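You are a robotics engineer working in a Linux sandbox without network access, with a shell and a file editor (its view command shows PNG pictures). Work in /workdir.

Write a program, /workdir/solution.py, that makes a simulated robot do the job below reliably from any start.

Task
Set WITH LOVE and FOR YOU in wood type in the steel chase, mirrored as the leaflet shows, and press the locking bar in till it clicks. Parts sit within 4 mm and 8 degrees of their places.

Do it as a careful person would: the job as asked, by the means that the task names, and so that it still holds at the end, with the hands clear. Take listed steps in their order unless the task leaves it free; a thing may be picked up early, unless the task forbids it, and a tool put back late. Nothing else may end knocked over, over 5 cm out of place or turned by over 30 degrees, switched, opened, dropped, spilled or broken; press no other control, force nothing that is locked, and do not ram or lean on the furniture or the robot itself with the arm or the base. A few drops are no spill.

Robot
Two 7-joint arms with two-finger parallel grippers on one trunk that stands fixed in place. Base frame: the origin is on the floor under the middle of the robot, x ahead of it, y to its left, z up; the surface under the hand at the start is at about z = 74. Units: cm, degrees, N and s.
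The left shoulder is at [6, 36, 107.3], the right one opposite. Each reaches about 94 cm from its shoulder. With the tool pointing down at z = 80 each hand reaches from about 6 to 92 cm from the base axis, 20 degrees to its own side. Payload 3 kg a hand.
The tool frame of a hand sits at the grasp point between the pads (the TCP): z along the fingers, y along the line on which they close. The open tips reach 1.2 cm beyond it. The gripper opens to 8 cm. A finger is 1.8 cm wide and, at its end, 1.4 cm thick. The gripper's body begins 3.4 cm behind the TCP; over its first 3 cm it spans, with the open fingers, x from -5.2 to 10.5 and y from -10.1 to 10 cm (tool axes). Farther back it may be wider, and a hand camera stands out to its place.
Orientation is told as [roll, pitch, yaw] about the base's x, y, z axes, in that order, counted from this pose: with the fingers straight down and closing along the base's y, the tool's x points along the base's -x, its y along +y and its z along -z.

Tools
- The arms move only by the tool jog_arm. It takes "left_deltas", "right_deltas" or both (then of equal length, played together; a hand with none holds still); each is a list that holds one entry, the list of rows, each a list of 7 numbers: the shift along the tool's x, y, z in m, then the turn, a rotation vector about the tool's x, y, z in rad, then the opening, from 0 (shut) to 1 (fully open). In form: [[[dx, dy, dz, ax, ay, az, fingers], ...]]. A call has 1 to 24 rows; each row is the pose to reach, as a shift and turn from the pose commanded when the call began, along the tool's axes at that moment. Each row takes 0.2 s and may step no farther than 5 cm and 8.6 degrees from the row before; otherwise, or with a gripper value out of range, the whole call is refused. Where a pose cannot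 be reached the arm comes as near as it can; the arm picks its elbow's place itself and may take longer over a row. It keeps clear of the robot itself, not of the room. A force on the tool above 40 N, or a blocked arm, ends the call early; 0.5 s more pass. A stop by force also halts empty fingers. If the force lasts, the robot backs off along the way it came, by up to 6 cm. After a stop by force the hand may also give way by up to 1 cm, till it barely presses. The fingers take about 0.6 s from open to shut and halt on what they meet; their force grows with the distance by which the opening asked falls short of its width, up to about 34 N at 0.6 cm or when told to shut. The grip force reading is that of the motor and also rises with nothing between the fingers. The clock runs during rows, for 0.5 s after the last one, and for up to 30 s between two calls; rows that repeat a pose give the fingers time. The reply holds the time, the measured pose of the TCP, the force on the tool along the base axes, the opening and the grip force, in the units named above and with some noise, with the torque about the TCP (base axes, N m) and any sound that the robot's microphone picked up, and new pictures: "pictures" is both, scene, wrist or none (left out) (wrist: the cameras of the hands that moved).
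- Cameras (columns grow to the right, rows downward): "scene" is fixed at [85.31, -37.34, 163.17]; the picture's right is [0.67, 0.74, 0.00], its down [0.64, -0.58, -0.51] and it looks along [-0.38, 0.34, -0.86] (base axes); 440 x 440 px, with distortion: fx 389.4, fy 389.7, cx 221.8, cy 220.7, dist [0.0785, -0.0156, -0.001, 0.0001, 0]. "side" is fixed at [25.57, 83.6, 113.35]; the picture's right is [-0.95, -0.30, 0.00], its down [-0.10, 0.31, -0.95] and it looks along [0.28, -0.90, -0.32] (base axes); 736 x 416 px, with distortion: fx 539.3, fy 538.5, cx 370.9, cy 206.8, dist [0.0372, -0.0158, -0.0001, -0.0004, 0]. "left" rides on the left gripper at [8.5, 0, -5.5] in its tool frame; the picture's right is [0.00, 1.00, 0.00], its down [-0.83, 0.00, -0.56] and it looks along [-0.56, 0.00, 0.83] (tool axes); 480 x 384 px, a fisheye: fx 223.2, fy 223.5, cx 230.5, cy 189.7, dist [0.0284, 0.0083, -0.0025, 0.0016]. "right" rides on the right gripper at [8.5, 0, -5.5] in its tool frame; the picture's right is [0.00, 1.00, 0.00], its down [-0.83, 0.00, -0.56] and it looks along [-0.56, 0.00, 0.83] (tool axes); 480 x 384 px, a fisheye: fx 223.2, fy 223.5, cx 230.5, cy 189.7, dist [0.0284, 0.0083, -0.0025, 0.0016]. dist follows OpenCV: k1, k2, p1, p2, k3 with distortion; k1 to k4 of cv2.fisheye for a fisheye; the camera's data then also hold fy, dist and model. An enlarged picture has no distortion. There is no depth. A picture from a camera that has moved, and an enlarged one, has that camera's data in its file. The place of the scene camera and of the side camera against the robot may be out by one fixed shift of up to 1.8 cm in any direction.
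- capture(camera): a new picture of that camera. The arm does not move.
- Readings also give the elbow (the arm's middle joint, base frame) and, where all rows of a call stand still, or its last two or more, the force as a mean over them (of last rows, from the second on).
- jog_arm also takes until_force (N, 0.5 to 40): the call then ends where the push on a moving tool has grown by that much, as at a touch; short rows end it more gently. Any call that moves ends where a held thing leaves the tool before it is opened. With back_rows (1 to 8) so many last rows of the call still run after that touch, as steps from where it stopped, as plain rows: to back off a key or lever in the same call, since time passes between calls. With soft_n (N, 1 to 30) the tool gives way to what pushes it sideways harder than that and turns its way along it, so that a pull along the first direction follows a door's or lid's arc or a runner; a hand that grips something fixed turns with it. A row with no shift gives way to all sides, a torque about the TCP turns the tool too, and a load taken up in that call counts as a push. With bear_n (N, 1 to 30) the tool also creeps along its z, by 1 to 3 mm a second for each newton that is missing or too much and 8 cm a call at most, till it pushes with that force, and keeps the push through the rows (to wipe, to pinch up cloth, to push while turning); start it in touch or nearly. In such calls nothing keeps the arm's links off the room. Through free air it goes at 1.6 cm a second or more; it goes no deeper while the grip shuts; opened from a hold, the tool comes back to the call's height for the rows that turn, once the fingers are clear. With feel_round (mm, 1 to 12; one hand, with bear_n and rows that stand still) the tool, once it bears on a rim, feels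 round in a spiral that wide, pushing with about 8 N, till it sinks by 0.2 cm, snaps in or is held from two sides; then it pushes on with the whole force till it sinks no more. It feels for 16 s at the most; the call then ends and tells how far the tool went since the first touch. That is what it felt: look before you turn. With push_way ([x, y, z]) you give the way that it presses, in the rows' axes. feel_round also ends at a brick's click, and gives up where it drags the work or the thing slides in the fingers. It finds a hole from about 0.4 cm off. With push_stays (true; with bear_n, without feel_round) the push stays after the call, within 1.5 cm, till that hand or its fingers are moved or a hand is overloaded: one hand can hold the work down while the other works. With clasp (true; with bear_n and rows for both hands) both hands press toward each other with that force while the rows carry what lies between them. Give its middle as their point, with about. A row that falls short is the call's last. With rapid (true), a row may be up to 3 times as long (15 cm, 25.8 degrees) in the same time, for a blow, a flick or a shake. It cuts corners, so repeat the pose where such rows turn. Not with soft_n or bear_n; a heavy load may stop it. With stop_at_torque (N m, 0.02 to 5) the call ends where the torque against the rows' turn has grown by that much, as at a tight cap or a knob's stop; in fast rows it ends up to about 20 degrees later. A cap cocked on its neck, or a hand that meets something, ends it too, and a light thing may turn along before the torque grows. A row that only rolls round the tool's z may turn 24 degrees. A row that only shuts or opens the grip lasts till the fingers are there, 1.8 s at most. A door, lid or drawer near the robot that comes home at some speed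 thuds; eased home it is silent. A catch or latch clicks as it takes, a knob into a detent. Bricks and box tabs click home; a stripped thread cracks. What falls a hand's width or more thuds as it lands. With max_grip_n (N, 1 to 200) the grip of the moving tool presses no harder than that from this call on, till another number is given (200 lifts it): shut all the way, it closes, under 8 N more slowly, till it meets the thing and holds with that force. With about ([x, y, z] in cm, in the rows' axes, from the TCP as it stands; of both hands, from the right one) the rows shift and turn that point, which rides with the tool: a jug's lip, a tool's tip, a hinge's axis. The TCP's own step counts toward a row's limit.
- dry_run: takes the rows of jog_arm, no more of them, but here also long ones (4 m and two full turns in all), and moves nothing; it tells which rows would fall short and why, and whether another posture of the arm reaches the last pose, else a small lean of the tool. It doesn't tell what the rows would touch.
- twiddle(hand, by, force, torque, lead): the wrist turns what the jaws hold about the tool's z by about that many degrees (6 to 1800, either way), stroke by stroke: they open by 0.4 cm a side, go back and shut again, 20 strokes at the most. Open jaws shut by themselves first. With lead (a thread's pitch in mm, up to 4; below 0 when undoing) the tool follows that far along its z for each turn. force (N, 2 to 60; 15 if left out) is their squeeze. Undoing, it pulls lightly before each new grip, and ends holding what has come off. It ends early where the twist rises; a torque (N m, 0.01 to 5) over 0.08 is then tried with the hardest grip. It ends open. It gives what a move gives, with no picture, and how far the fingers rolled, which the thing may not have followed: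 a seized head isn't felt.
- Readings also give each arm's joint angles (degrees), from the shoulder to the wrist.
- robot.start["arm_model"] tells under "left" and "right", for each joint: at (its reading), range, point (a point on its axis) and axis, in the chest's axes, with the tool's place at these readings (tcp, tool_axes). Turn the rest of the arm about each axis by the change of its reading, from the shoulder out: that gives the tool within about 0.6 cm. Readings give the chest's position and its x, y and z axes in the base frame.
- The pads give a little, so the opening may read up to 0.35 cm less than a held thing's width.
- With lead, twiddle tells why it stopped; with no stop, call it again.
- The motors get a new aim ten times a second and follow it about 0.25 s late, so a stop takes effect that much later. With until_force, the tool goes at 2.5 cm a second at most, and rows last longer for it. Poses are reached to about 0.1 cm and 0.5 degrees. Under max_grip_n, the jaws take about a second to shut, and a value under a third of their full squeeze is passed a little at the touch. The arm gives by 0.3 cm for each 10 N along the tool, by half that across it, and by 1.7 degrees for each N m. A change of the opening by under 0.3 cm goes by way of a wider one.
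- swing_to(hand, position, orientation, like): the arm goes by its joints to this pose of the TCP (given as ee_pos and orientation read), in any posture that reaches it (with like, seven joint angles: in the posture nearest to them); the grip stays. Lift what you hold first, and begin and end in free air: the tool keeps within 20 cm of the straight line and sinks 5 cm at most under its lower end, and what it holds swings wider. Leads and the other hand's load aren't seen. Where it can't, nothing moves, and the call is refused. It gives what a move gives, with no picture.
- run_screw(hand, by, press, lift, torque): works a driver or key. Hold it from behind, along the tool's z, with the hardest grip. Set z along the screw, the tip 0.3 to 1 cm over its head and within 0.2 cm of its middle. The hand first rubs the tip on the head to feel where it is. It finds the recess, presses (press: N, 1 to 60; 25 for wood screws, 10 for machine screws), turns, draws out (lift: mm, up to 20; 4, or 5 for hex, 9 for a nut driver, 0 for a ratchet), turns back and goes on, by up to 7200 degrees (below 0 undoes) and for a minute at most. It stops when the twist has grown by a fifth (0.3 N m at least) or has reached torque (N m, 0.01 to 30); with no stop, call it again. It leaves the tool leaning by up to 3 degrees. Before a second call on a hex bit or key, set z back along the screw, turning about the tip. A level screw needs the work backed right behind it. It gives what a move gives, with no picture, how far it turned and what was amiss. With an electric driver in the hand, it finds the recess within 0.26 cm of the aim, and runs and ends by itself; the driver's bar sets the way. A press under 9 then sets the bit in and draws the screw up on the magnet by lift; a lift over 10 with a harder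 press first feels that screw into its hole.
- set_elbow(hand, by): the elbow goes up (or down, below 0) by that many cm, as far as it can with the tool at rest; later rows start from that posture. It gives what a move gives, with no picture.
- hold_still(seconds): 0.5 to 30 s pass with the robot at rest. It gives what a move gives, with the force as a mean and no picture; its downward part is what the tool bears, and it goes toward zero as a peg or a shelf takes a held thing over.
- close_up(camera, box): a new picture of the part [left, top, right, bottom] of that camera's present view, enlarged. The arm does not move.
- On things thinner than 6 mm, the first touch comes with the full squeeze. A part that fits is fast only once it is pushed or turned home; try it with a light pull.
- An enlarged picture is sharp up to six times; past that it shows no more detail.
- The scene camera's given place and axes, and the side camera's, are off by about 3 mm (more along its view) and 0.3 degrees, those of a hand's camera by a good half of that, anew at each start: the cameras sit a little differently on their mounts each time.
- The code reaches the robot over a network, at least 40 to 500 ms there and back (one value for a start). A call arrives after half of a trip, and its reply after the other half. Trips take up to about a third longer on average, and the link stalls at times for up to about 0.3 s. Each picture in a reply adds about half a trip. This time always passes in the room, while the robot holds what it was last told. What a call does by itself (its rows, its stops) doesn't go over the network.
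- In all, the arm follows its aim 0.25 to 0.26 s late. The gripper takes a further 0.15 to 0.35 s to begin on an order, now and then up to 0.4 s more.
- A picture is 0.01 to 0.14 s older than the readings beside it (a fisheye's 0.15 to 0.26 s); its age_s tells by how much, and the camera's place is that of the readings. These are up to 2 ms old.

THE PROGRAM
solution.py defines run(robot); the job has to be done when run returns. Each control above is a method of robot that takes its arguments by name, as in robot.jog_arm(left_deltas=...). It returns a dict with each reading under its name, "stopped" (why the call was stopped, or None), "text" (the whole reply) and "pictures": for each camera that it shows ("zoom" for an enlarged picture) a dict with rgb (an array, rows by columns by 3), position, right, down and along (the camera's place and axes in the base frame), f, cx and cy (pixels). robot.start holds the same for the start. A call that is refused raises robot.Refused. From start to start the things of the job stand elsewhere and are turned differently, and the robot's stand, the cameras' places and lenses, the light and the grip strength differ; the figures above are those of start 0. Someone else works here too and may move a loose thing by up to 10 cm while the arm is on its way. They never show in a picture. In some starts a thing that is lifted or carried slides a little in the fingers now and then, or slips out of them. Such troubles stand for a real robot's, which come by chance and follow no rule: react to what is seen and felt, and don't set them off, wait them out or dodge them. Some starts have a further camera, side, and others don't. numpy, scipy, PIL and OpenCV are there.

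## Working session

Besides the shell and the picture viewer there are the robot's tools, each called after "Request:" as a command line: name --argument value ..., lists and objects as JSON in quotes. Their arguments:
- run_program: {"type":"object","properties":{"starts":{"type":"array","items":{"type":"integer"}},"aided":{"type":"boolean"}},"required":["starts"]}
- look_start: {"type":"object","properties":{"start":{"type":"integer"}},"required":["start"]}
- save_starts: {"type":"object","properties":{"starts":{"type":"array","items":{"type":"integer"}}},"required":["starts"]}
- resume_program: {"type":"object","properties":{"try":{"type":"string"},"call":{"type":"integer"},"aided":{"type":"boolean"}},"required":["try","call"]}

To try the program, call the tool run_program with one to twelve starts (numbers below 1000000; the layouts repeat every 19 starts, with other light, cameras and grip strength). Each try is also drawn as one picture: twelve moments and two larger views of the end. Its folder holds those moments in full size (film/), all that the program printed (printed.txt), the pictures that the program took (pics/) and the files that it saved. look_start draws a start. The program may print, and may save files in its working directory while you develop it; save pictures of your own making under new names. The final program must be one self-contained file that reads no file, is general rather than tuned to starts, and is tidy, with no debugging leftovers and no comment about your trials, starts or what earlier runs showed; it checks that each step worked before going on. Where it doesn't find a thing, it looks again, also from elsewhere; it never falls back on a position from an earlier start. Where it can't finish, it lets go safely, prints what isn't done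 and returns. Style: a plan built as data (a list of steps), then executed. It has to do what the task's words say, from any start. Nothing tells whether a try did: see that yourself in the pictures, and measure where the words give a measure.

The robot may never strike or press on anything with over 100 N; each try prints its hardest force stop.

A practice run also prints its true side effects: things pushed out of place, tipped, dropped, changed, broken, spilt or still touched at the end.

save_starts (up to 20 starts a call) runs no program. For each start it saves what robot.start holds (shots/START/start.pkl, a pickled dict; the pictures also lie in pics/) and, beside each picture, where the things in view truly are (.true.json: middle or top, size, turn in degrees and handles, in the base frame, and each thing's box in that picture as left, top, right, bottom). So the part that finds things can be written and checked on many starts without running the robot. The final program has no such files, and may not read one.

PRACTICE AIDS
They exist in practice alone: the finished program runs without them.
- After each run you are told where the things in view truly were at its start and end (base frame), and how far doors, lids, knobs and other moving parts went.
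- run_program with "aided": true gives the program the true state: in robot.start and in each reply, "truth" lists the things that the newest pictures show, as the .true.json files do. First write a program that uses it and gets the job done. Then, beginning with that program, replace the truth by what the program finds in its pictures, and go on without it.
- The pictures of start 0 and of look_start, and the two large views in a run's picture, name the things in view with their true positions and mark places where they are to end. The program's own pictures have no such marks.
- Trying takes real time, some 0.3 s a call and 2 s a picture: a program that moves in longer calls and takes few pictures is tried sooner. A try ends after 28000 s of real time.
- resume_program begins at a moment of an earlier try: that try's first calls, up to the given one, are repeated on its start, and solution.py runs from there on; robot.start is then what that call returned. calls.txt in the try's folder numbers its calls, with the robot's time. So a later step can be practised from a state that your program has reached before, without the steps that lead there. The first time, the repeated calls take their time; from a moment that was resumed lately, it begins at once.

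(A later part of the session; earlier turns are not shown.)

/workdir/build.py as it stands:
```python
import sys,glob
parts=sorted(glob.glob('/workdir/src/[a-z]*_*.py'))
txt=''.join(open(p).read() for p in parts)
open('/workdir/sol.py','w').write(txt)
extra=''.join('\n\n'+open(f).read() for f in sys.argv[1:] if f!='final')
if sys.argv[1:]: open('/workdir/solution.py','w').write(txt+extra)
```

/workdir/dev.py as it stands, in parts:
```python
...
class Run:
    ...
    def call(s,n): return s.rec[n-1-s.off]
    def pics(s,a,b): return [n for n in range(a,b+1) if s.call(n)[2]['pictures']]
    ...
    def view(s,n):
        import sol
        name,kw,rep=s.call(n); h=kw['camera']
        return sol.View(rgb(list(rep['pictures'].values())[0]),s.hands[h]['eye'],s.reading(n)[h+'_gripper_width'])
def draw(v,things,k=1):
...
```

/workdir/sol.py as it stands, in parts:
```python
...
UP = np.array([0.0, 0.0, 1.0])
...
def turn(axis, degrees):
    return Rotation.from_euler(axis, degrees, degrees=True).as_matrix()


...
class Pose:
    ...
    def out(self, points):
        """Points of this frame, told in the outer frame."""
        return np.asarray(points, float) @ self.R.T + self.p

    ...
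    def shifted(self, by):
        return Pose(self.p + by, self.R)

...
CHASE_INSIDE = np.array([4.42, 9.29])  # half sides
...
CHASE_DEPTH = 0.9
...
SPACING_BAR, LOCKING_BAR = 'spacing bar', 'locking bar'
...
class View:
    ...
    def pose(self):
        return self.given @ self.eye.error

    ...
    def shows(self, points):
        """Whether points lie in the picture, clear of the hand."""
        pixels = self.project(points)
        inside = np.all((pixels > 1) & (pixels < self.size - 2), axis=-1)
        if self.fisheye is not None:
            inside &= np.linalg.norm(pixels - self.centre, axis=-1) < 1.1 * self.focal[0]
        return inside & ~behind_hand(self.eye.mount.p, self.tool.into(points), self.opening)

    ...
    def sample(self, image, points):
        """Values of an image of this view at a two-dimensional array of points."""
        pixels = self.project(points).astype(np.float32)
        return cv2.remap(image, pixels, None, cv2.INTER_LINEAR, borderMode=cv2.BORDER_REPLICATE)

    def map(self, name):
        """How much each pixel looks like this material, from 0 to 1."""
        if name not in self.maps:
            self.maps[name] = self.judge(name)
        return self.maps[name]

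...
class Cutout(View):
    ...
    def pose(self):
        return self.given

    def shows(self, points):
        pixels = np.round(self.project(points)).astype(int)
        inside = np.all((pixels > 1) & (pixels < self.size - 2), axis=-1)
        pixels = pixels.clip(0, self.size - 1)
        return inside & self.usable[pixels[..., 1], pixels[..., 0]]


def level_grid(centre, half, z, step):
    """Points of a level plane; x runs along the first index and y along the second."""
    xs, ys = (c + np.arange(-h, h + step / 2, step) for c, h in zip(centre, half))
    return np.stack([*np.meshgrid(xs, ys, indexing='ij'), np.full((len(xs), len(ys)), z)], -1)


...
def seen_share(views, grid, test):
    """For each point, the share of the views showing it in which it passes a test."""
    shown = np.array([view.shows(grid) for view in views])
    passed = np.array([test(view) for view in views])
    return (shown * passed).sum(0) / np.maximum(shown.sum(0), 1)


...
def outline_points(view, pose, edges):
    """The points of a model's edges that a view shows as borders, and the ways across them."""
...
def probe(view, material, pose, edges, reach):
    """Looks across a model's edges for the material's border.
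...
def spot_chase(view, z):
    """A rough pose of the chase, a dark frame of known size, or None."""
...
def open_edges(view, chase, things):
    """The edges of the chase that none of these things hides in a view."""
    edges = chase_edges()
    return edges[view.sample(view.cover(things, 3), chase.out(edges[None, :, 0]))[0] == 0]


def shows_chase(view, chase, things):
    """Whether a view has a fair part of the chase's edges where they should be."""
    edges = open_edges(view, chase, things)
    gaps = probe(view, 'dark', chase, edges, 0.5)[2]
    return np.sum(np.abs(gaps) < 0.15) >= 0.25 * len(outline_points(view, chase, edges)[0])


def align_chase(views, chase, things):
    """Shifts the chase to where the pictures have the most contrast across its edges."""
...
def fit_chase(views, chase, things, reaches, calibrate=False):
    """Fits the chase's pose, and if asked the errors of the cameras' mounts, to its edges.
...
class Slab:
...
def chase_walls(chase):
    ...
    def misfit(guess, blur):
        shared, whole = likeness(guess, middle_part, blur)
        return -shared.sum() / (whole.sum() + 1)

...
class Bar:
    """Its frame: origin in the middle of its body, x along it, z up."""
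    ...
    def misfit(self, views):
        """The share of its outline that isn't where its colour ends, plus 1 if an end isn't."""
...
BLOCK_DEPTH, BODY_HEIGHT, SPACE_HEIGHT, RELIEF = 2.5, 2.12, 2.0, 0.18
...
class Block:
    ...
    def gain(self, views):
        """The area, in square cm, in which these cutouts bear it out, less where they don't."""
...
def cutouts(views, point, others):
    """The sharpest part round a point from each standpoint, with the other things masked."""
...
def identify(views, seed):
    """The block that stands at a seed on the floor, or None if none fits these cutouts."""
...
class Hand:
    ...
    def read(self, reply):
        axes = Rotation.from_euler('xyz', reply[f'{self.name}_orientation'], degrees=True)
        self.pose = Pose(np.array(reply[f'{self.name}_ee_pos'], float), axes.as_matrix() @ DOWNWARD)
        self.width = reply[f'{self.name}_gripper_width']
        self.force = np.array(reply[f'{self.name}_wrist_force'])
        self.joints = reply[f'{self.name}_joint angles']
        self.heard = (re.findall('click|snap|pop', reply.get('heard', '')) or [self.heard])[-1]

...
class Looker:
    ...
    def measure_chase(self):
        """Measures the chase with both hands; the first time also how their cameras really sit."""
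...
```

```bash
cd /workdir && sed -n '395,480p' runs/022_start48/log.txt | grep -v '\] mat \|chase \[' | cut -c1-330; ls runs/022_start48/pics | sed -n '1,3p'; cat t54.py
```

```text
[1225 1736.7] ==== STEP 16 O [-3.08  3.8 ]
[1225 1736.7] > survey
[1246 1764.2]  > study slab@[ 29.33 -49.7   75.41] [1.5 1.5 1.4] x[1. 0. 0.]
[1262 1797.0]  = [] mf 0.03
[1262 1797.0]      O@[54.6   4.55 76.27] tilt0 yaw-90.5
[1262 1797.0]      V@[54.58  6.74 76.27] tilt0 yaw-89.9
[1262 1797.0]      E@[54.73  8.85 76.27] tilt0 yaw-90.2
[1262 1797.0]      heart@[50.17 -7.62 76.27] tilt0 yaw-90.0
[1262 1797.0]      F@[50.22 -5.62 76.27] tilt0 yaw-90.4
[1262 1797.0]      O@[50.21 -3.51 76.27] tilt0 yaw-90.2
[1262 1797.0]      R@[50.24 -1.34 76.27] tilt0 yaw-90.2
[1262 1797.0]      space@[50.23  0.36 76.21] tilt0 yaw-90.2
[1262 1797.0]      Y@[50.28  2.14 76.27] tilt0 yaw-90.3
[1262 1797.0] > study A@[ 52.88 -15.04  75.97] tilt0 yaw-87.6
[1276 1820.4] = [A@[ 52.86 -15.03  75.97] tilt0 yaw-87.7] mf 0.05
[1276 1820.4] > study S@[ 52.95 -20.89  75.97] tilt0 yaw-84.3
[1288 1834.5] = [S@[ 52.91 -20.89  75.97] tilt0 yaw-83.5] mf 0.07
[1288 1834.5] > study U@[64.95 20.61 75.07] tilt0 yaw3.1
[1301 1852.7] = [U@[64.91 20.6  75.07] tilt0 yaw3.1] mf 0.07
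[1301 1852.7] > study heart@[48.09 36.4  75.07] tilt0 yaw122.7
[1313 1867.5] = [heart@[48.06 36.39 75.07] tilt0 yaw121.8] mf 0.05
[1313 1867.5] !! no O was found
[1313 1867.5] > clear_hands
[1313 1867.5] > measure_chase
[1349 1911.9]  chase fit 10 [53.32  0.55 76.11] -0.12 0.025
[1349 1911.9] > inspect
[1374 1932.7] inspect sp 0.00,0.00 0; W 0.46,-0.02 -0; I 0.59,-0.03 0; T 0.74,-0.03 -0; H 0.01,-0.02 -1; sp 0.55,-0.06 -0; L GONE; O -0.04,-0.05 1; V 0.02,-0.05 0; E -0.05,-0.02 0; he 0.05,-0.09 -0; F 0.01,-0.08 0; O -0.01,-0.06 -0; R -0.05,-0.08 0; sp -0.01,-0.03 0; Y 0.00,-0.06 0 mf [0.04, 0.04, 0.18, 0.04, 0.68, 0.23, 0.04, 0
[1374 1932.7] > look_into_place L
[1377 1936.5] = False [0.25, 0.54, 0.26, 0.51, 0.26, 0.6]
[1377 1936.5] > look_into_place O
[1380 1938.2] = False [0.44, 0.45, 0.46, 0.44, 0.45, 0.47]
[1380 1938.2] > survey
[1404 1964.9]  > study slab@[ 29.33 -49.7   75.41] [1.5 1.5 1.4] x[1. 0. 0.]
[1420 1997.9]  = [] mf 0.19
[1420 1997.9]  > study heart@[55.74  2.31 76.25] tilt90 yaw-15.0 rivT(0),Y(0),V(1),heart(1),L(-0),heart(1),L(1),Y(1)
[1434 2020.0]  = [V@[55.62  2.4  76.34] tilt88 yaw170.2 rivheart(1),heart(1),O(1),Y(1),heart(1),heart(1),Y(1),T(1)] mf 0.19
[1434 2020.0]      A@[ 52.86 -15.03  75.97] tilt0 yaw-87.7
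[1434 2020.0]      S@[ 52.91 -20.89  75.97] tilt0 yaw-83.5
[1434 2020.0]      U@[64.91 20.6  75.07] tilt0 yaw3.1
[1434 2020.0]      heart@[48.06 36.39 75.07] tilt0 yaw121.8
[1434 2020.0]      V@[55.62  2.4  76.34] tilt88 yaw170.2 rivheart(1),heart(1),O(1),Y(1),heart(1),heart(1),Y(1),T(1)
[1434 2020.0] ==== STEP 6 L [1.34 1.93]
[1434 2020.0] > survey
[1435 2020.0]    dry left hand would fall short: row 5 (row 5: joint 2, 7 at its end (1 is at the shoulder); short by 1.4 cm and 69.0 degrees; another posture of the arm reaches the last pose)
[1460 2061.9]  > study slab@[ 29.33 -49.7   75.41] [1.5 1.5 1.4] x[1. 0. 0.]
[1476 2095.2]  = [] mf 0.19
[1476 2095.2] > stage V@[55.62  2.4  76.34] tilt88 yaw170.2 rivheart(1),heart(1),O(1),Y(1),heart(1),heart(1),Y(1),T(1)
[1479 2107.2]  > pick left V@[55.62  2.4  76.34] tilt88 yaw170.2 rivheart(1),heart(1),O(1),Y(1),heart(1),heart(1),Y(1),T(1) take [55.62  2.4  77.69] yaw-90.0 lean-0.0 roll-0.0 open3.4 leave [53.41 17.66 77.36] yaw40.0 lean1.7 roll0.0
[1480 2110.8]   > confirm left V@[55.62  2.4  76.34] tilt88 yaw170.2 rivheart(1),heart(1),O(1),Y(1),heart(1),heart(1),Y(1),T(1)
[1481 2110.8]   ! confirm the V is not where it was
[1481 2110.8]  ! pick the V is not where it was
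[1481 2110.8] ! stage the V is not where it was
[1481 2110.8] !! the V is not where it was
[1481 2110.8] > clear_hands
[1481 2110.8] > measure_chase
[1516 2150.4]  chase fit 10 [53.33  0.53 76.11] -0.08 0.024
[1516 2150.4] > inspect
[1537 2166.0] inspect sp 0.00,0.00 0; W 0.01,-0.00 -0; I 0.02,0.02 0; T -0.01,0.01 -0; H 0.01,-0.02 -1; sp -0.09,-0.02 -0; O 0.05,-0.05 0; V 0.05,-0.03 0; E 0.05,-0.03 -0; he 0.01,0.01 -0; F 0.00,0.01 0; O 0.01,0.01 0; R 0.02,-0.01 0; sp -0.02,-0.00 0; Y 0.01,-0.00 0 mf [0.04, 0.03, 0.03, 0.18, 0.31, 0.44, 0.04, 0.02, 0.02, 0.17
[1537 2166.0] > look_into_place L
[1540 2168.9] = False [0.24, 0.54, 0.24, 0.51, 0.24, 0.61]
[1540 2168.9] > look_into_place O
[1543 2170.7] = False [0.44, 0.43, 0.46, 0.42, 0.43, 0.46]
[1543 2170.7] > survey
[1567 2197.8]  > study slab@[ 29.33 -49.7   75.41] [1.5 1.5 1.4] x[1. 0. 0.]
[1583 2231.5]  = [] mf 0.16
[1583 2231.5]  > study Y@[55.74  2.33 76.27] tilt0 yaw89.2 rivheart(-0),heart(-0),L(1)
[1597 2253.6]  = [] mf 0.22
[1597 2253.6]      slab@[56.24  2.58 76.61] [1.5 1.5 1.4] x[1. 0. 0.]
[1597 2253.6] ==== STEP 6 L [1.34 1.93]
[1597 2253.6] > survey
[1598 2253.6]    dry left hand would fall short: row 5 (row 5: joint 2, 7 at its end (1 is at the shoulder); short by 1.4 cm and 69.0 degrees; another posture of the arm reaches the last pose)
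[1626 2298.5]  > study slab@[ 29.33 -49.7   75.41] [1.5 1.5 1.4] x[1. 0. 0.]
[1642 2333.8]  = [] mf 0.22
[1642 2333.8]  > study slab@[56.58  2.3  76.61] [1.5 1.5 1.4] x[1. 0. 0.]
[1656 2357.2]  = [] mf 0.25
[1656 2357.2]      slab@[56.33  2.55 76.61] [1.5 1.5 1.4] x[1. 0. 0.]
[1656 2357.2] !! no L was found
[1656 2357.2] > clear_hands
[1656 2357.2] > measure_chase
000_left.json
000_left.png
000_right.json
"""montage of the pictures of given calls: t54.py RUN size cols calls..."""
from dev import *
R=Run(sys.argv[1]); s=int(sys.argv[2]); cols=int(sys.argv[3]); ims=[]
for a in sys.argv[4:]:
    lo,_,hi=a.partition('-')
    for c in R.pics(int(lo),int(hi or lo)):
        im=cv2.imread(R.file(c)); k=s/max(im.shape[:2]); im=cv2.resize(im,None,fx=k,fy=k,interpolation=cv2.INTER_AREA if k<1 else cv2.INTER_CUBIC)
        o=np.zeros((s,s,3),np.uint8); o[:im.shape[0],:im.shape[1]]=im; cv2.putText(o,str(c),(3,14),0,0.5,(0,255,255),1); ims.append(o)
while len(ims)%cols: ims.append(ims[0]*0)
cv2.imwrite('w/a.png',np.vstack([np.hstack(ims[i:i+cols]) for i in range(0,len(ims),cols)])); print(len(ims))
```

View /workdir/runs/022_start48/film.png

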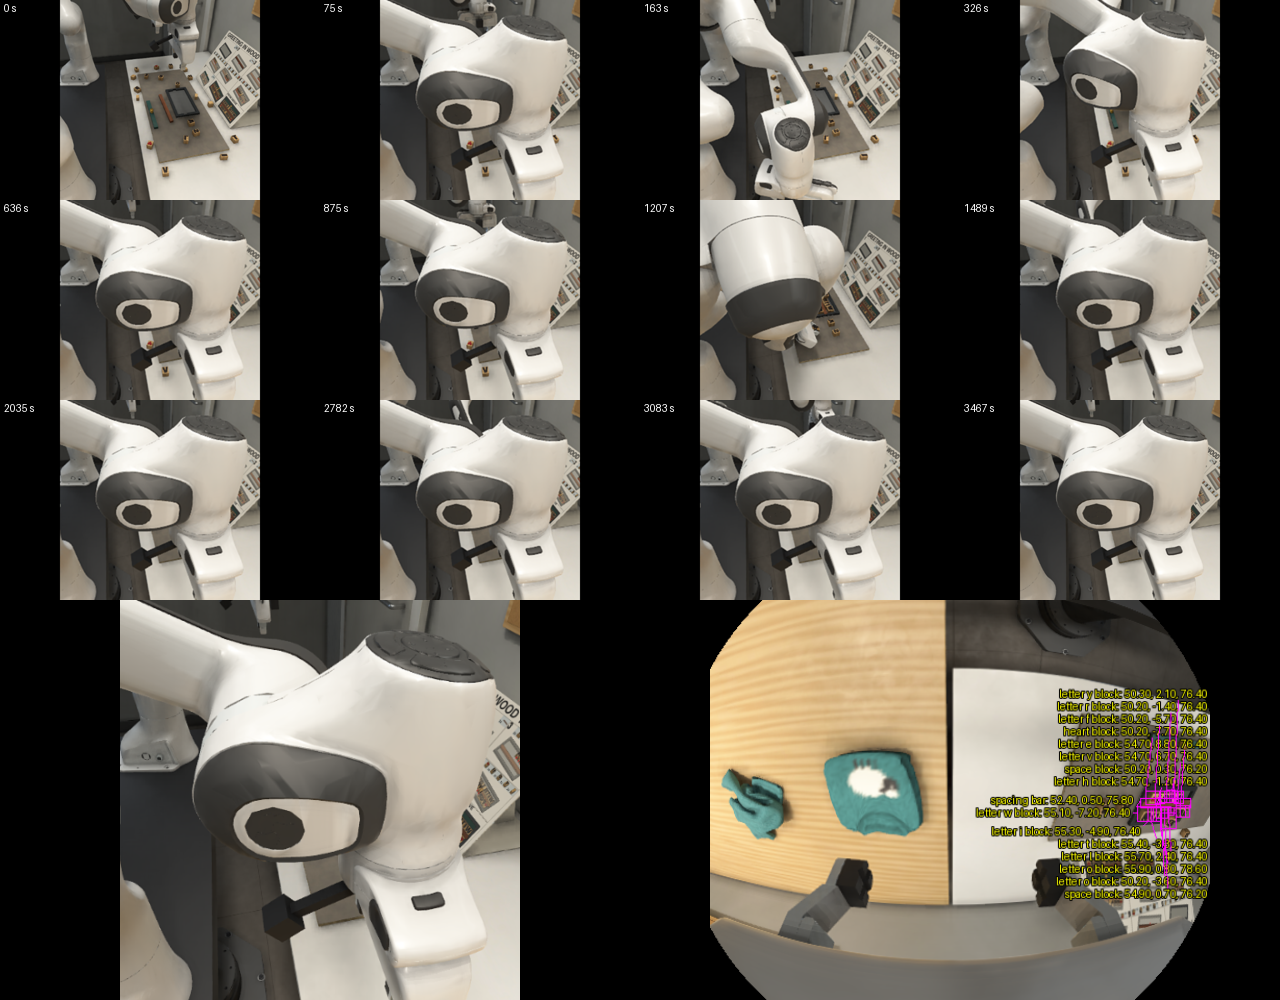

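```bash
cd /workdir && cat t53.py | head -40; cat dev.py | head -70
```

```text
"""where did real slips happen (relative to the chase), and where did the thing land"""
from dev import *
import re,pickle
np.set_printoptions(precision=1, suppress=True, linewidth=220)
for d in sorted(glob.glob('runs/01[5-9]_*')):
    try: log=open(d+'/log.txt').read(); st,rec=pickle.load(open(d+'/rec.pkl','rb'))
    except Exception: continue
    ch=re.search(r'chase \[ *([-\d.]+) +([-\d.]+) +([-\d.]+)',log)
    C=np.array([float(x) for x in ch.groups()])
    for m in re.finditer(r'\[ *(\d+) [^\n]*!! the (.*) slipped',log):
        c=int(m[1]); name,kw,rep=rec[c-1]; h='left' if 'left_deltas' in kw else 'right'
        prev=rec[c-2][2]
        print(d[5:],m[2],'rows',len(kw[h+'_deltas'][0]),'from',np.array(prev[h+'_ee_pos'])-C,'to',np.array(rep[h+'_ee_pos'])-C,(rep['stopped'] or '')[:40], rep.get('heard'))
import json, cv2, numpy as np, glob, sys
sys.path.insert(0,'src')
from explib import proj, rpy, tool
from mont import mont
def load(f):
    c=json.load(open(f.replace('.png','.json')))
    for k in ('position','right','down','along','dist'):
        if k in c: c[k]=np.array(c[k],float)
    c['rgb']=cv2.imread(f)[:,:,::-1].copy()
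    return c
def rect(c,x0,x1,y0,y1,z,s):
    # picture as seen from robot: up=+x, left=+y
    X,Y=np.meshgrid(np.arange(x1,x0,-1/s),np.arange(y1,y0,-1/s),indexing='ij')
    uv=proj(c,np.stack([X.ravel(),Y.ravel(),np.full(X.size,z)],1)).reshape(X.shape+(2,)).astype(np.float32)
    return cv2.remap(c['rgb'],uv[...,0],uv[...,1],cv2.INTER_LINEAR)
def ray(c,u,v):
    d=c['right']*(u-c['cx'])/c['f']+c['down']*(v-c['cy'])/c.get('fy',c['f'])+c['along']; return d/np.linalg.norm(d)
def tri(obs):
    A=np.zeros((3,3));b=np.zeros(3)
    for c,u,v in obs:
        d=ray(c,u,v); M=np.eye(3)-np.outer(d,d); A+=M; b+=M@c['position']
    return np.linalg.solve(A,b)
def survey(s,run='008'):
    import pickle
    d=f'runs/{run}_start{s}'; C,log=pickle.load(open(d+'/log.pkl','rb'))
    fs=sorted(f for f in glob.glob(d+'/pics/*.png') if '/000_' not in f)
    assert len(fs)==len(log)
    return C,[(t,h,f) for (t,h),f in zip(log,fs)]
def truth(s):
    things={}
    for f in glob.glob(f'shots/{s%19}/pics/*.true.json'):
        for t in json.load(open(f))['things']: things[(t['name'],tuple(t['centre']))]=t
    return list(things.values())
def eyes_of(s):
    import pickle, sol
    d=pickle.load(open(f'shots/{s%19}/start.pkl','rb'))
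    return {h:sol.Eye(sol.Pose(np.array(d[h+'_ee_pos']),rpy(*d[h+'_orientation'])).inverse()@sol.camera_pose(d['pictures'][h])) for h in ('left','right')}
def views_of(s,pin=False):
    import sol
    C,L=survey(s); E=eyes_of(s)
    V=[]
    for t,h,f in L:
        v=sol.View(load(f),E[h],8.0); v.tag=t; v.hand=h; v.file=f; V.append(v)
    ch=sol.spot_chase(V[0],76.1)
    for h in E: E[h].tint=sol.mat_colour([v for v in V if v.hand==h and v.tag=='S1f'][0],ch)
    CV=[v for v in V if v.tag[0]=='C']
    ch,q=sol.fit_chase(CV,ch,(0.8,0.6),False)
    ch,q=sol.fit_chase(CV,ch,(0.6,0.5,0.3,0.2,0.12,0.1,0.1),True,*([1e-3] if pin else []))
    return V,ch,q,E

def overlay(v,pose,edges,mat,reach=0.15,k=2):
    import sol
    im=cv2.resize(v.rgb[:,:,::-1],None,fx=k,fy=k,interpolation=cv2.INTER_CUBIC)
    P,A,g=sol.probe(v,mat,pose,edges,reach)
    for p,a,d in zip(P,A,g):
        u=(v.project(p)+.5)*k-.5; w=(v.project(p+a*d)+.5)*k-.5
        cv2.circle(im,tuple(np.round(u).astype(int)),1,(0,255,0),-1); cv2.circle(im,tuple(np.round(w).astype(int)),1,(0,0,255),-1)
    return im
def cached(s):
    import pickle,os,sol
    C,L=survey(s); E=eyes_of(s); f=f'w/cal{s}.pkl'
    if not os.path.exists(f):
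        V,ch,q,E=views_of(s,True); pickle.dump((ch.p,ch.R,{h:(e.error.p,e.error.R,e.tint) for h,e in E.items()}),open(f,'wb'))
    p,R,cal=pickle.load(open(f,'rb')); V=[]
    for h,(a,b,t) in cal.items(): E[h].error=sol.Pose(a,b); E[h].tint=t
    for t,h,f in L:
        v=sol.View(load(f),E[h],8.0); v.tag=t; v.hand=h; v.file=f; V.append(v)
    return V,sol.Pose(p,R),E

def recorded(run):
```

```bash
cd /workdir && sed -i "s#runs/01\[5-9\]_\*')#runs/01[5-9]_*')+glob.glob('runs/02[2-9]_*')#" t53.py && OMP_NUM_THREADS=1 python3 t53.py; sed -n '70,140p' dev.py
```

```text
016_start10 F rows 6 from [ -8.7 -18.9   5.9] to [ -9.  -19.9   5.6]  None
016_start20 W rows 1 from [-12.1  21.3   6. ] to [-12.   21.3   6.1]  None
016_start20 V rows 1 from [4.1 6.2 6.2] to [4.1 6.2 6.2]  None
016_start20 Y rows 1 from [ 2.6 18.3  5.9] to [ 2.6 18.2  5.9]  None
016_start21 F rows 1 from [ -8.5 -11.7   6.4] to [ -8.5 -11.8   6.4]  None
016_start23 V rows 1 from [  0.6 -27.8   5.6] to [  0.6 -27.8   5.6]  None
016_start23 F rows 8 from [ 13.3 -26.9  -0.5] to [ 13.2 -26.8   5.4]  None
016_start24 E rows 1 from [ 5.2 13.5  6.7] to [ 5.3 13.7  6.8]  None
016_start26 O rows 1 from [-8.9  6.2  6.3] to [-9.   6.3  6.3]  None
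016_start26 Y rows 1 from [-16.9  24.7   5.8] to [-16.9  24.7   5.8]  None
016_start26 O rows 7 from [-2.  27.4  0.5] to [-2.3 27.1  6.5]  None
016_start27 F rows 1 from [ -5.  -12.1   6.7] to [ -5.  -12.2   6.6]  None
017_start13 spacing bar rows 1 from [-10.2  -1.    5. ] to [-10.2  -1.    4.9]  None
017_start18 spacing bar rows 1 from [-1.8  6.8  5.6] to [-1.8  6.9  5.6]  None
017_start18 space rows 1 from [-6.9 -2.7  6.3] to [-6.8 -3.1  6.3]  None
018_start101 H rows 1 from [0.4 4.7 6.6] to [0.4 4.8 6.6]  None
018_start101 O rows 1 from [-5.4  6.7  6.2] to [-5.3  7.   6.2]  None
018_start101 heart rows 1 from [-10.   25.4   7.4] to [-10.   25.4   7.4]  None
018_start101 locking bar rows 1 from [-15.7   0.3   7.5] to [-15.7   0.3   7.5]  None
018_start101 locking bar rows 1 from [ -9.4 -10.6   7.7] to [ -9.5 -10.5   7.7]  None
018_start103 T rows 1 from [ 6.1 -7.3  6.8] to [ 6.2 -7.7  6.8]  None
018_start103 O rows 1 from [4.5 4.  6.3] to [4.5 4.  6.3]  None
018_start103 O rows 1 from [-1.4 16.9  6.1] to [-1.4 16.9  6.1]  None
018_start103 U rows 1 from [ 3.9 29.8  5.5] to [ 3.9 29.9  5.5]  None
018_start103 locking bar rows 1 from [-15.8  -0.1   7.6] to [-15.8  -0.1   7.6]  None
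018_start106 I rows 1 from [ -0.9 -18.1   7.5] to [ -1.  -18.1   7.5]  None
019_start110 L rows 4 from [3.7 1.  6. ] to [1.9 2.5 1.7]  None
019_start110 O rows 4 from [-3.1 -5.4  6.2] to [-2.6 -3.7  1.8]  None
019_start111 W rows 1 from [ 2.3 -6.5  2.6] to [ 2.2 -6.5  2.7]  None
019_start111 space rows 1 from [2.1 1.6 2.3] to [2.1 1.6 2.3]  None
019_start112 W rows 4 from [ 1.4 -6.9  6.3] to [ 1.8 -6.8  1.6]  None
019_start112 O rows 1 from [ 3.8 36.5  6.5] to [ 3.8 36.7  6.5]  None
019_start112 space rows 4 from [-2.2  2.   6.2] to [-2.8  1.2  1.8]  None
019_start112 U rows 1 from [-2.1 11.   6.7] to [-2.1 11.1  6.7]  None
019_start113 space rows 4 from [4.2 2.7 6.2] to [2.1 1.2 2.8]  None
019_start113 locking bar rows 1 from [ 5.4 -0.1  3.1] to [ 5.4 -0.1  3.1]  None
019_start114 T rows 4 from [ 4.5 -3.7  6.2] to [ 2.  -3.1  2.3]  None
019_start114 space rows 4 from [-2.5 -1.4  6.2] to [-2.8  0.9  1.8]  None
019_start115 O rows 1 from [-2.9  5.   3.7] to [-2.9  5.   3.7]  None
019_start115 heart rows 4 from [-1.4  8.   6.3] to [-2.4  8.8  1.9]  None
019_start116 T rows 1 from [ 2.3 -2.6  2.7] to [ 2.3 -2.6  2.7]  None
019_start116 L rows 1 from [2.4 3.  2.9] to [2.4 3.  2.9]  None
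019_start48 L rows 4 from [2.3 2.  6.4] to [1.5 2.6 1.8]  None
022_start113 V rows 1 from [ -0.4 -29.1   5.4] to [ -0.4 -29.1   5.4]  None
022_start200 R rows 1 from [-10.2   7.9   6.7] to [-10.1   7.9   6.7]  None
022_start202 R rows 1 from [ 2.3 28.1 13.8] to [ 2.2 28.2 13.9]  None
022_start203 F rows 1 from [-6.1 -7.5  6.3] to [-6.1 -7.5  6.3]  None
022_start205 U rows 1 from [-0.8 15.3  6.3] to [-0.9 15.3  6.3]  None
def recorded(run):
    """start, list of (name, kwargs, reply) with picture files attached; call n is rec[n-1-offset]"""
    import pickle
    st,rec=pickle.load(open(f'runs/{run}/rec.pkl','rb'))
    fs=sorted((f for f in glob.glob(f'runs/{run}/pics/*.png') if '/000_' not in f),key=lambda f:int(f.split('/')[-1].split('_')[0]))
    ps=[p for r in rec for p in r[2]['pictures'].values()]
    for p,f in zip(ps[::-1],fs[::-1]): p['file']=f
    for k,p in st['pictures'].items(): p['rgb']=np.zeros((384,480,3),np.uint8)
    return st,rec
def rgb(p):
    p['rgb']=cv2.imread(p['file'])[:,:,::-1].copy(); return p
def rich(o):
    import sol
    if isinstance(o, dict) and '__c' in o:
        d = {k: rich(v) for k, v in o.items() if k != '__c'}
        if o['__c'] == 'HandState': return d
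        x = object.__new__(getattr(sol,o['__c'])); x.__dict__.update(d); return x
    if isinstance(o, (list, tuple)): return type(o)(rich(v) for v in o)
    return o
def state(run,k):
    import pickle
    s=pickle.load(open(f'runs/{run}/state{k:02d}.pkl' if k!='end' else f'runs/{run}/state_end.pkl','rb'))
    return s['n'],rich(s['bench']),{h['name']:h for h in rich(s['hands'])}
class Run:
    def __init__(s,run,k='end'):
        s.st,s.rec=recorded(run); n,s.bench,s.hands=state(run,k); s.off=state(run,'end')[0]-len(s.rec)
    def call(s,n): return s.rec[n-1-s.off]
    def pics(s,a,b): return [n for n in range(a,b+1) if s.call(n)[2]['pictures']]
    def reading(s,n):
        while 'left_ee_pos' not in s.call(n)[2]: n-=1
        return s.call(n)[2]
    def file(s,n): return list(s.call(n)[2]['pictures'].values())[0]['file']
    def view(s,n):
        import sol
        name,kw,rep=s.call(n); h=kw['camera']
        return sol.View(rgb(list(rep['pictures'].values())[0]),s.hands[h]['eye'],s.reading(n)[h+'_gripper_width'])
def draw(v,things,k=1):
    im=cv2.resize(v.rgb[:,:,::-1],None,fx=k,fy=k,interpolation=cv2.INTER_CUBIC)
    import sol,itertools
    for t in things:
        for pose,half in t.boxes():
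            C=pose.out(sol.box_corners(half))
            if v.pose.into(C)[:,2].min()<1: continue
            for i,j in itertools.combinations(range(8),2):
                if bin(i^j).count('1')==1:
                    U=(v.project(np.linspace(C[i],C[j],12))+.5)*k-.5
                    cv2.polylines(im,[np.round(U.clip(-3000,3000)*16).astype(np.int32)],False,(0,255,0),1,cv2.LINE_AA,4)
    return im
```

```bash
cd /workdir && OMP_NUM_THREADS=1 python3 t54.py 022_start48 400 4 1420-1434 1316-1335; cat t60.py
```

```text
12
"""replay the survey's identification of a thing: t60.py RUN STATE a b x y  (views of calls a..b)"""
from dev import *
from sol import *
np.set_printoptions(precision=2, suppress=True, linewidth=220)
R=Run(sys.argv[1],int(sys.argv[2])); B=R.bench; B.things=[t for t in B.things if t in B.in_chase()]
views=[R.view(c) for c in R.pics(int(sys.argv[3]),int(sys.argv[4])) if R.call(c)[0]=='close_up']
seed=np.r_[np.array(sys.argv[5:7],float),0]; seed[2]=B.floor(seed)
parts=cutouts(views,seed+UP,B.things); b=identify(parts,seed); print(len(parts), b and (b.sort,b.pose.p,b.pose.R[2,2],b.misfit(parts),b.gain(parts),[r.sort for r in b.rivals]))
cv2.imwrite('w/a.png',np.vstack([np.hstack([draw(p,[b] if b else [],1) for p in parts]),np.hstack([(np.dstack([p.map('wood'),p.usable*.4,p.map('face')])*255).astype(np.uint8) for p in parts])]))
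```

View /workdir/w/a.png

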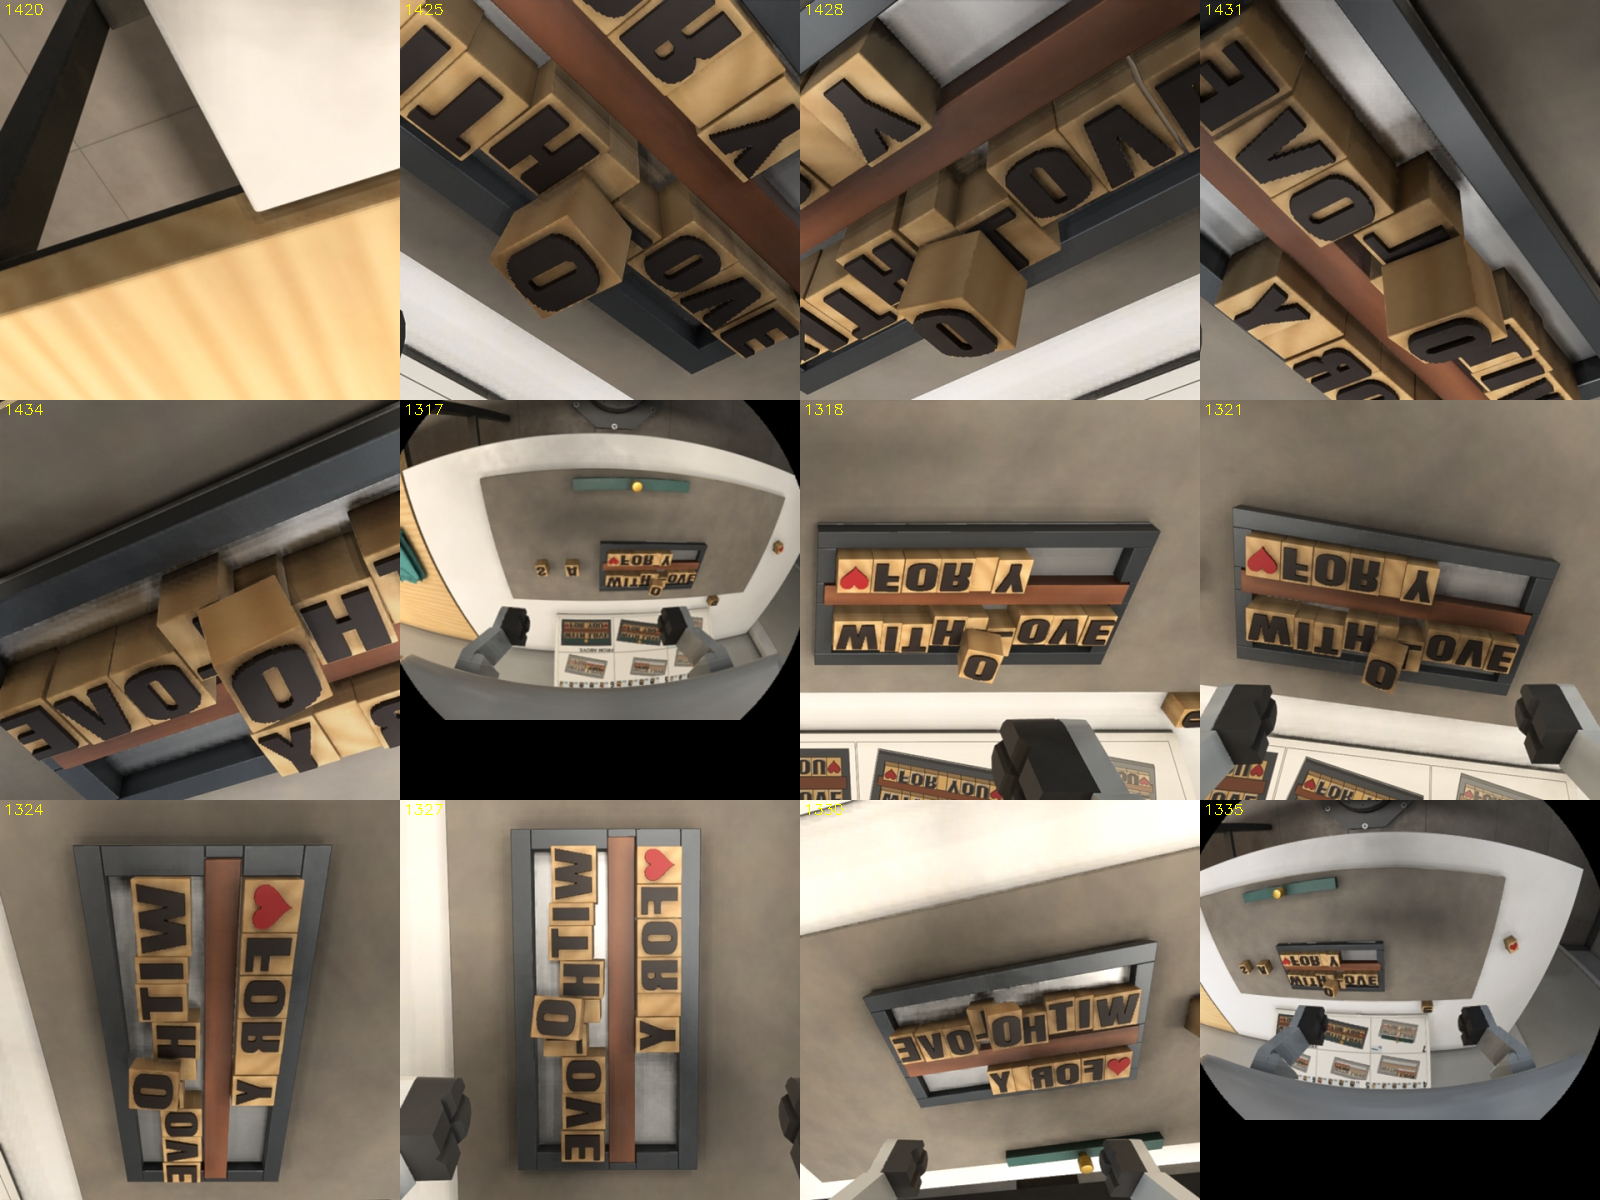

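```bash
cd /workdir && python3 build.py && cat > t63.py <<'E'
"""things on top of the type: t63.py RUN STATE a b (chase views) [c d (study views)]"""
from dev import *
from sol import *
np.set_printoptions(precision=2, suppress=True, linewidth=220)
R=Run(sys.argv[1],int(sys.argv[2]) if sys.argv[2]!='end' else 'end'); B=R.bench
zooms=lambda a,b:[R.view(c) for c in R.pics(int(a),int(b)) if R.call(c)[0]=='close_up']
views=zooms(*sys.argv[3:5]); print(len(views))
top=B.chase.p[2]-CHASE_DEPTH+BODY_HEIGHT+RELIEF
ims=[]
for h in (1.0,1.4,1.8,2.2,2.6):
    grid=level_grid(B.chase.p[:2],(7,12),top+h,0.1)
    sh=np.array([v.shows(grid) for v in views])
    w=np.array([v.sample(v.map('wood'),grid) for v in views]); f=np.array([v.sample(v.map('face'),grid) for v in views])
    n=np.maximum(sh.sum(0),1)
    wm=(w*sh).sum(0)/n; fm=(f*sh).sum(0)/n
    col=(np.array([v.sample(v.rgb,grid) for v in views])*sh[...,None]).sum(0)/n[...,None]
    a=cv2.GaussianBlur(wm**4,(0,0),6); 
    k=np.unravel_index(a.argmax(),a.shape); print(h,a.max(),grid[k])
    ims.append(np.vstack([col[...,::-1],np.dstack([wm**4,0*wm,fm**4])*255]).astype(np.uint8))
cv2.imwrite('w/a.png',np.hstack(ims))
if sys.argv[5:]:
    sv=zooms(*sys.argv[5:7])
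    for seed in ([55.9,0.8],[55.4,1.3],[56.4,0.2]):
      for others in (B.things,[]):
        for vs in (sv,views):
            s=np.r_[seed,top]; parts=cutouts(vs,s+UP,others); b=identify(parts,s)
            print(seed,len(others),len(parts), b and (b.sort,b.pose.p,b.pose.R[2,2],b.misfit(parts),b.gain(parts),[r.sort for r in b.rivals]))
E
OMP_NUM_THREADS=1 python3 t63.py 022_start48 16 1314 1349 1421 1434
```

```text
10
1.0 0.37200290353363585 [54.73  1.54 78.51]
1.4 0.3609749127697549 [54.73  1.54 78.91]
1.8 0.32975240883630436 [54.63  1.44 79.31]
2.2 0.2527543562942572 [54.53  1.44 79.71]
2.6 0.21858777635229473 [53.73  1.04 80.11]
[55.9, 0.8] 21 4 ('O', array([55.86,  0.78, 78.44]), np.float64(0.976645347648128), np.float64(0.05995496340776881), np.float64(7.62131404876709), [])
[55.9, 0.8] 21 5 ('O', array([55.87,  0.83, 78.39]), np.float64(0.9721728699025975), np.float64(0.10605449041372352), np.float64(12.798008918762207), [])
[55.9, 0.8] 0 4 ('O', array([55.87,  0.78, 78.43]), np.float64(0.9783807881028225), np.float64(0.11414456578263131), np.float64(24.948902130126953), [])
[55.9, 0.8] 0 5 ('O', array([55.86,  0.82, 78.39]), np.float64(0.9722833680234267), np.float64(0.13945451645488863), np.float64(27.347272872924805), [])
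[55.4, 1.3] 21 4 None
[55.4, 1.3] 21 5 None
[55.4, 1.3] 0 4 ('O', array([55.87,  0.79, 78.43]), np.float64(0.9780122792248226), np.float64(0.11745481878492761), np.float64(24.70608901977539), [])
[55.4, 1.3] 0 5 None
[56.4, 0.2] 21 4 ('O', array([55.87,  0.78, 78.44]), np.float64(0.9763111205556594), np.float64(0.06149420120471096), np.float64(7.992519378662109), [])
[56.4, 0.2] 21 5 ('O', array([55.87,  0.83, 78.39]), np.float64(0.9726429949623667), np.float64(0.10843846644740071), np.float64(13.092576026916504), [])
[56.4, 0.2] 0 4 None
[56.4, 0.2] 0 5 ('O', array([55.87,  0.82, 78.4 ]), np.float64(0.9730406229096221), np.float64(0.14093994642253374), np.float64(27.768129348754883), [])
```

View /workdir/w/a.png

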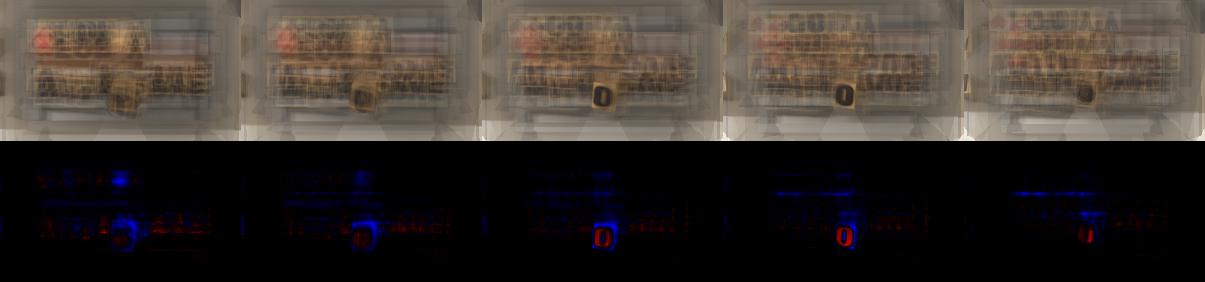

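```bash
cd /workdir && cat > t64.py <<'E'
"""rider votes over all recorded chase measurements"""
from dev import *
from sol import *
import re
np.set_printoptions(precision=2, suppress=True, linewidth=220)
for d in sorted(sum((glob.glob('runs/'+a) for a in sys.argv[1:]),[])):
    log=open(d+'/log.txt').read(); R=Run(d[5:]); out=[]
    for m in re.finditer(r'\[ *(\d+) [^\n]*> measure_chase(?:.|\n)*?\[ *(\d+) [^\]]*\] chase \[ *([-\d.]+) +([-\d.]+) +([-\d.]+)',log):
        a,b=int(m[1])+1,int(m[2]); C=np.array(m.groups()[2:],float)
        if a<60: continue
        views=[R.view(c) for c in R.pics(a,b) if R.call(c)[0]=='close_up']
        top=C[2]-CHASE_DEPTH+BODY_HEIGHT+RELIEF; best=[]
        for h in (1.4,2.0):
            grid=level_grid(C[:2],CHASE_INSIDE+1,top+h,0.1)
            sh=[seen_share(views,grid,lambda v:v.sample(v.map(n),grid)) for n in ('wood','face')]
            v=cv2.GaussianBlur(np.max(sh,0)**4,(0,0),6); k=np.unravel_index(v.argmax(),v.shape)
            best.append(f'{v.max():.2f}'+(str((grid[k]-C)[:2]) if v.max()>0.33 else ''))
        out.append(f'{a}:{len(views)}:'+'/'.join(best))
    print(d[5:],' '.join(out),flush=True)
E
(OMP_NUM_THREADS=1 python3 t64.py '022_*' > w/o1.txt &  OMP_NUM_THREADS=1 python3 t64.py '019_*' '018_*' > w/o2.txt; wait); cat w/o1.txt w/o2.txt
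```

```text
022_start113 206:10:0.01/0.01 437:10:0.10/0.05 537:10:0.10/0.05 756:10:0.14/0.06 1288:10:0.32/0.50[ 3.08 -1.19] 1396:10:0.32/0.51[ 3.18 -1.19] 1502:10:0.32/0.51[ 3.08 -1.19] 1630:10:0.31/0.51[ 1.88 -1.19] 1767:10:0.31/0.50[ 1.88 -1.09] 1897:10:0.30/0.49[ 1.88 -1.09]
022_start200 407:10:0.16/0.06 548:10:0.35[1.08 5.91]/0.10 811:10:0.88[-5.42  7.01]/0.56[-5.42  6.71] 1413:10:0.16/0.13
022_start201 132:10:0.04/0.03 431:10:0.15/0.10
022_start202 170:10:0.01/0.01 367:10:0.07/0.04 526:10:0.08/0.04 637:10:0.08/0.04 799:10:0.07/0.04 1068:10:0.09/0.05 1576:10:0.16/0.07 1896:10:0.15/0.09 2136:10:0.18/0.14
022_start203 307:10:0.11/0.03 679:10:0.15/0.06 833:10:0.15/0.06
022_start204 401:10:0.14/0.05 812:10:0.20/0.10 1012:10:0.12/0.08
022_start205 565:10:0.36[ -3.22 -10.29]/0.07 773:10:0.13/0.07 1171:10:0.17/0.14
022_start48 378:10:0.15/0.04 474:10:0.15/0.04 585:10:0.25/0.36[2.18 0.31] 1314:10:0.36[1.38 1.01]/0.37[1.68 0.61] 1482:10:0.36[1.38 1.01]/0.36[1.68 0.61] 1657:10:0.36[1.38 1.01]/0.37[2.28 0.31] 1829:10:0.36[1.38 1.01]/0.38[2.48 0.31] 1993:10:0.37[1.38 1.01]/0.39[2.38 0.31] 2168:10:0.36[1.38 1.01]/0.35[1.68 0.61]
018_start100 
018_start101 339:10:0.08/0.05 626:10:0.14/0.06 1061:10:0.18/0.16 1213:10:0.18/0.15 1366:10:0.17/0.16 1497:10:0.17/0.15
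018_start102 242:10:0.07/0.03 863:10:0.14/0.07 1402:10:0.18/0.15
018_start103 377:10:0.04/0.03 736:10:0.91[5.38 5.31]/0.53[4.78 5.21] 1283:10:0.18/0.15 1580:10:0.18/0.14 1879:10:0.17/0.14
018_start104 1098:10:0.16/0.16
018_start105 453:10:0.08/0.03 1062:10:0.16/0.13 1191:10:0.16/0.13
018_start106 195:10:0.03/0.02 295:10:0.05/0.02 610:10:0.05/0.03
018_start48 303:10:0.02/0.01 665:10:0.05/0.03 905:10:0.08/0.05 1318:10:0.08/0.05 1446:10:0.09/0.05 1574:10:0.07/0.05 1703:10:0.09/0.05 1831:10:0.09/0.06 1960:10:0.09/0.06
019_start110 474:10:0.11/0.06 922:10:0.43[-4.02 -2.29]/0.15
019_start111 168:10:0.01/0.01 262:10:0.05/0.03 511:10:0.07/0.04
019_start112 282:10:0.91[ 4.68 -7.79]/0.69[ 4.28 -7.59] 583:10:0.05/0.04 841:10:0.14/0.06 1223:10:0.14/0.08 1534:10:0.17/0.16
019_start113 382:10:0.08/0.04 495:10:0.08/0.04 1272:10:0.19/0.15 1430:10:0.16/0.14 1668:10:0.19/0.14 1776:10:0.17/0.14 1879:10:0.13/0.17 2128:10:0.12/0.14 2331:10:0.12/0.14 2532:10:0.12/0.14
019_start114 429:10:0.14/0.08 830:10:0.14/0.11 1221:10:0.13/0.11 1806:10:0.16/0.13 2444:10:0.86[-3.02 -3.09]/0.72[-2.92 -2.99] 2615:10:0.16/0.13 2789:10:0.17/0.16 2897:10:0.17/0.16 3003:10:0.18/0.15 3110:10:0.18/0.15 3217:10:0.19/0.17
019_start115 1075:10:0.24/0.16 1426:10:0.19/0.15
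019_start116 300:10:0.11/0.07 454:10:0.27/0.07
019_start48 381:10:0.08/0.04 598:10:0.09/0.04 701:10:0.09/0.04 808:10:0.09/0.04 911:10:0.09/0.03 1017:10:0.08/0.03
```

```bash
cd /workdir && cat t58.py; cat > t65.py <<'E'
from dev import *
from sol import *
np.set_printoptions(precision=2, suppress=True, linewidth=220)
R=Run('022_start113',19); B=R.bench
B.things=[t for t in B.things if t.sort not in (LOCKING_BAR,'W')]+[Bar(LOCKING_BAR,Pose(np.array([56.4,-0.68,78.04]),turn('z',89.7)))]
allv=[(R.call(c)[0],R.view(c)) for c in R.pics(1630,1665)]
views=[v for n,v in allv if n=='close_up']
for n,v in allv:
    if n=='capture':
        s=spot_chase(v,B.chase.p[2]); print('shows',shows_chase(v,B.chase,B.things),s and s.p)
print('align',align_chase(views,B.chase,B.things).p)
def support(ch):
    n=m=0
    for v in views:
        e=open_edges(v,ch,B.things); g=probe(v,'dark',ch,e,0.3)[2]; n+=np.sum(np.abs(g)<0.06); m+=len(outline_points(v,ch,e)[0])
    return n,m
for dx in (-1.23,0,1.23):
    c,e=fit_chase(views,B.chase.shifted((dx,0,0)),B.things,(0.5,0.4,0.3,0.2,0.12,0.1,0.1)); print(dx,c.p,e,support(c))
cv2.imwrite('w/a.png',np.vstack([np.hstack([cv2.resize(draw(v,chase_walls(B.chase)[:4]),(320,320)) for v in views[k:k+5]]) for k in (0,5)]))
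E
OMP_NUM_THREADS=1 python3 t65.py
```

```text
"""replay measure_chase on recorded views; also from wrong starting poses"""
from dev import *
from sol import *
import re,os,sol
np.set_printoptions(precision=2, suppress=True, linewidth=220)
for d in sys.argv[1:]:
    run=d.split('/')[-1]; log=open(f'runs/{run}/log.txt').read(); k=None; out=[]; n=0
    for m in re.finditer(r'==== STEP (\d+)|\[ *(\d+) [^\n]*> measure_chase(?:.|\n)*?\[ *(\d+) [^\n]*\] chase \[([^\]]*)\]',log):
        if m[1]: k=int(m[1]); continue
        if k is None or n>2: continue
        n+=1; R=Run(run,k); B=R.bench; views=[R.view(c) for c in R.pics(int(m[2])+1,int(m[3])) if R.call(c)[0]=='close_up']; C0=B.chase; res=[]
        for off in ((0,0,0),(1.2,0.3,0),(-1.2,-0.6,0)):
            B.move_chase(C0.shifted(np.array(off))); B.move_chase(align_chase(views,B.chase,B.things))
            seen,err=fit_chase(views,B.chase,B.things,(0.5,0.4,0.3,0.2,0.12,0.1,0.1)); res.append(f'{(seen.p-C0.p)[0]:.2f},{(seen.p-C0.p)[1]:.2f}/{err:.3f}'.replace('0.','.'))
        out.append(f'{k}: '+' '.join(res))
    print(run[4:],' | '.join(out),flush=True)
shows True None
shows True None
align [54.5   0.7  76.12]
-1.23 [52.12  0.48 76.12] 0.01591636728866521 (np.int64(376), 994)
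0 [53.3   0.48 76.12] 0.014979202680741804 (np.int64(336), 879)
1.23 [54.5   0.48 76.12] 0.01640065292940738 (np.int64(297), 927)
```

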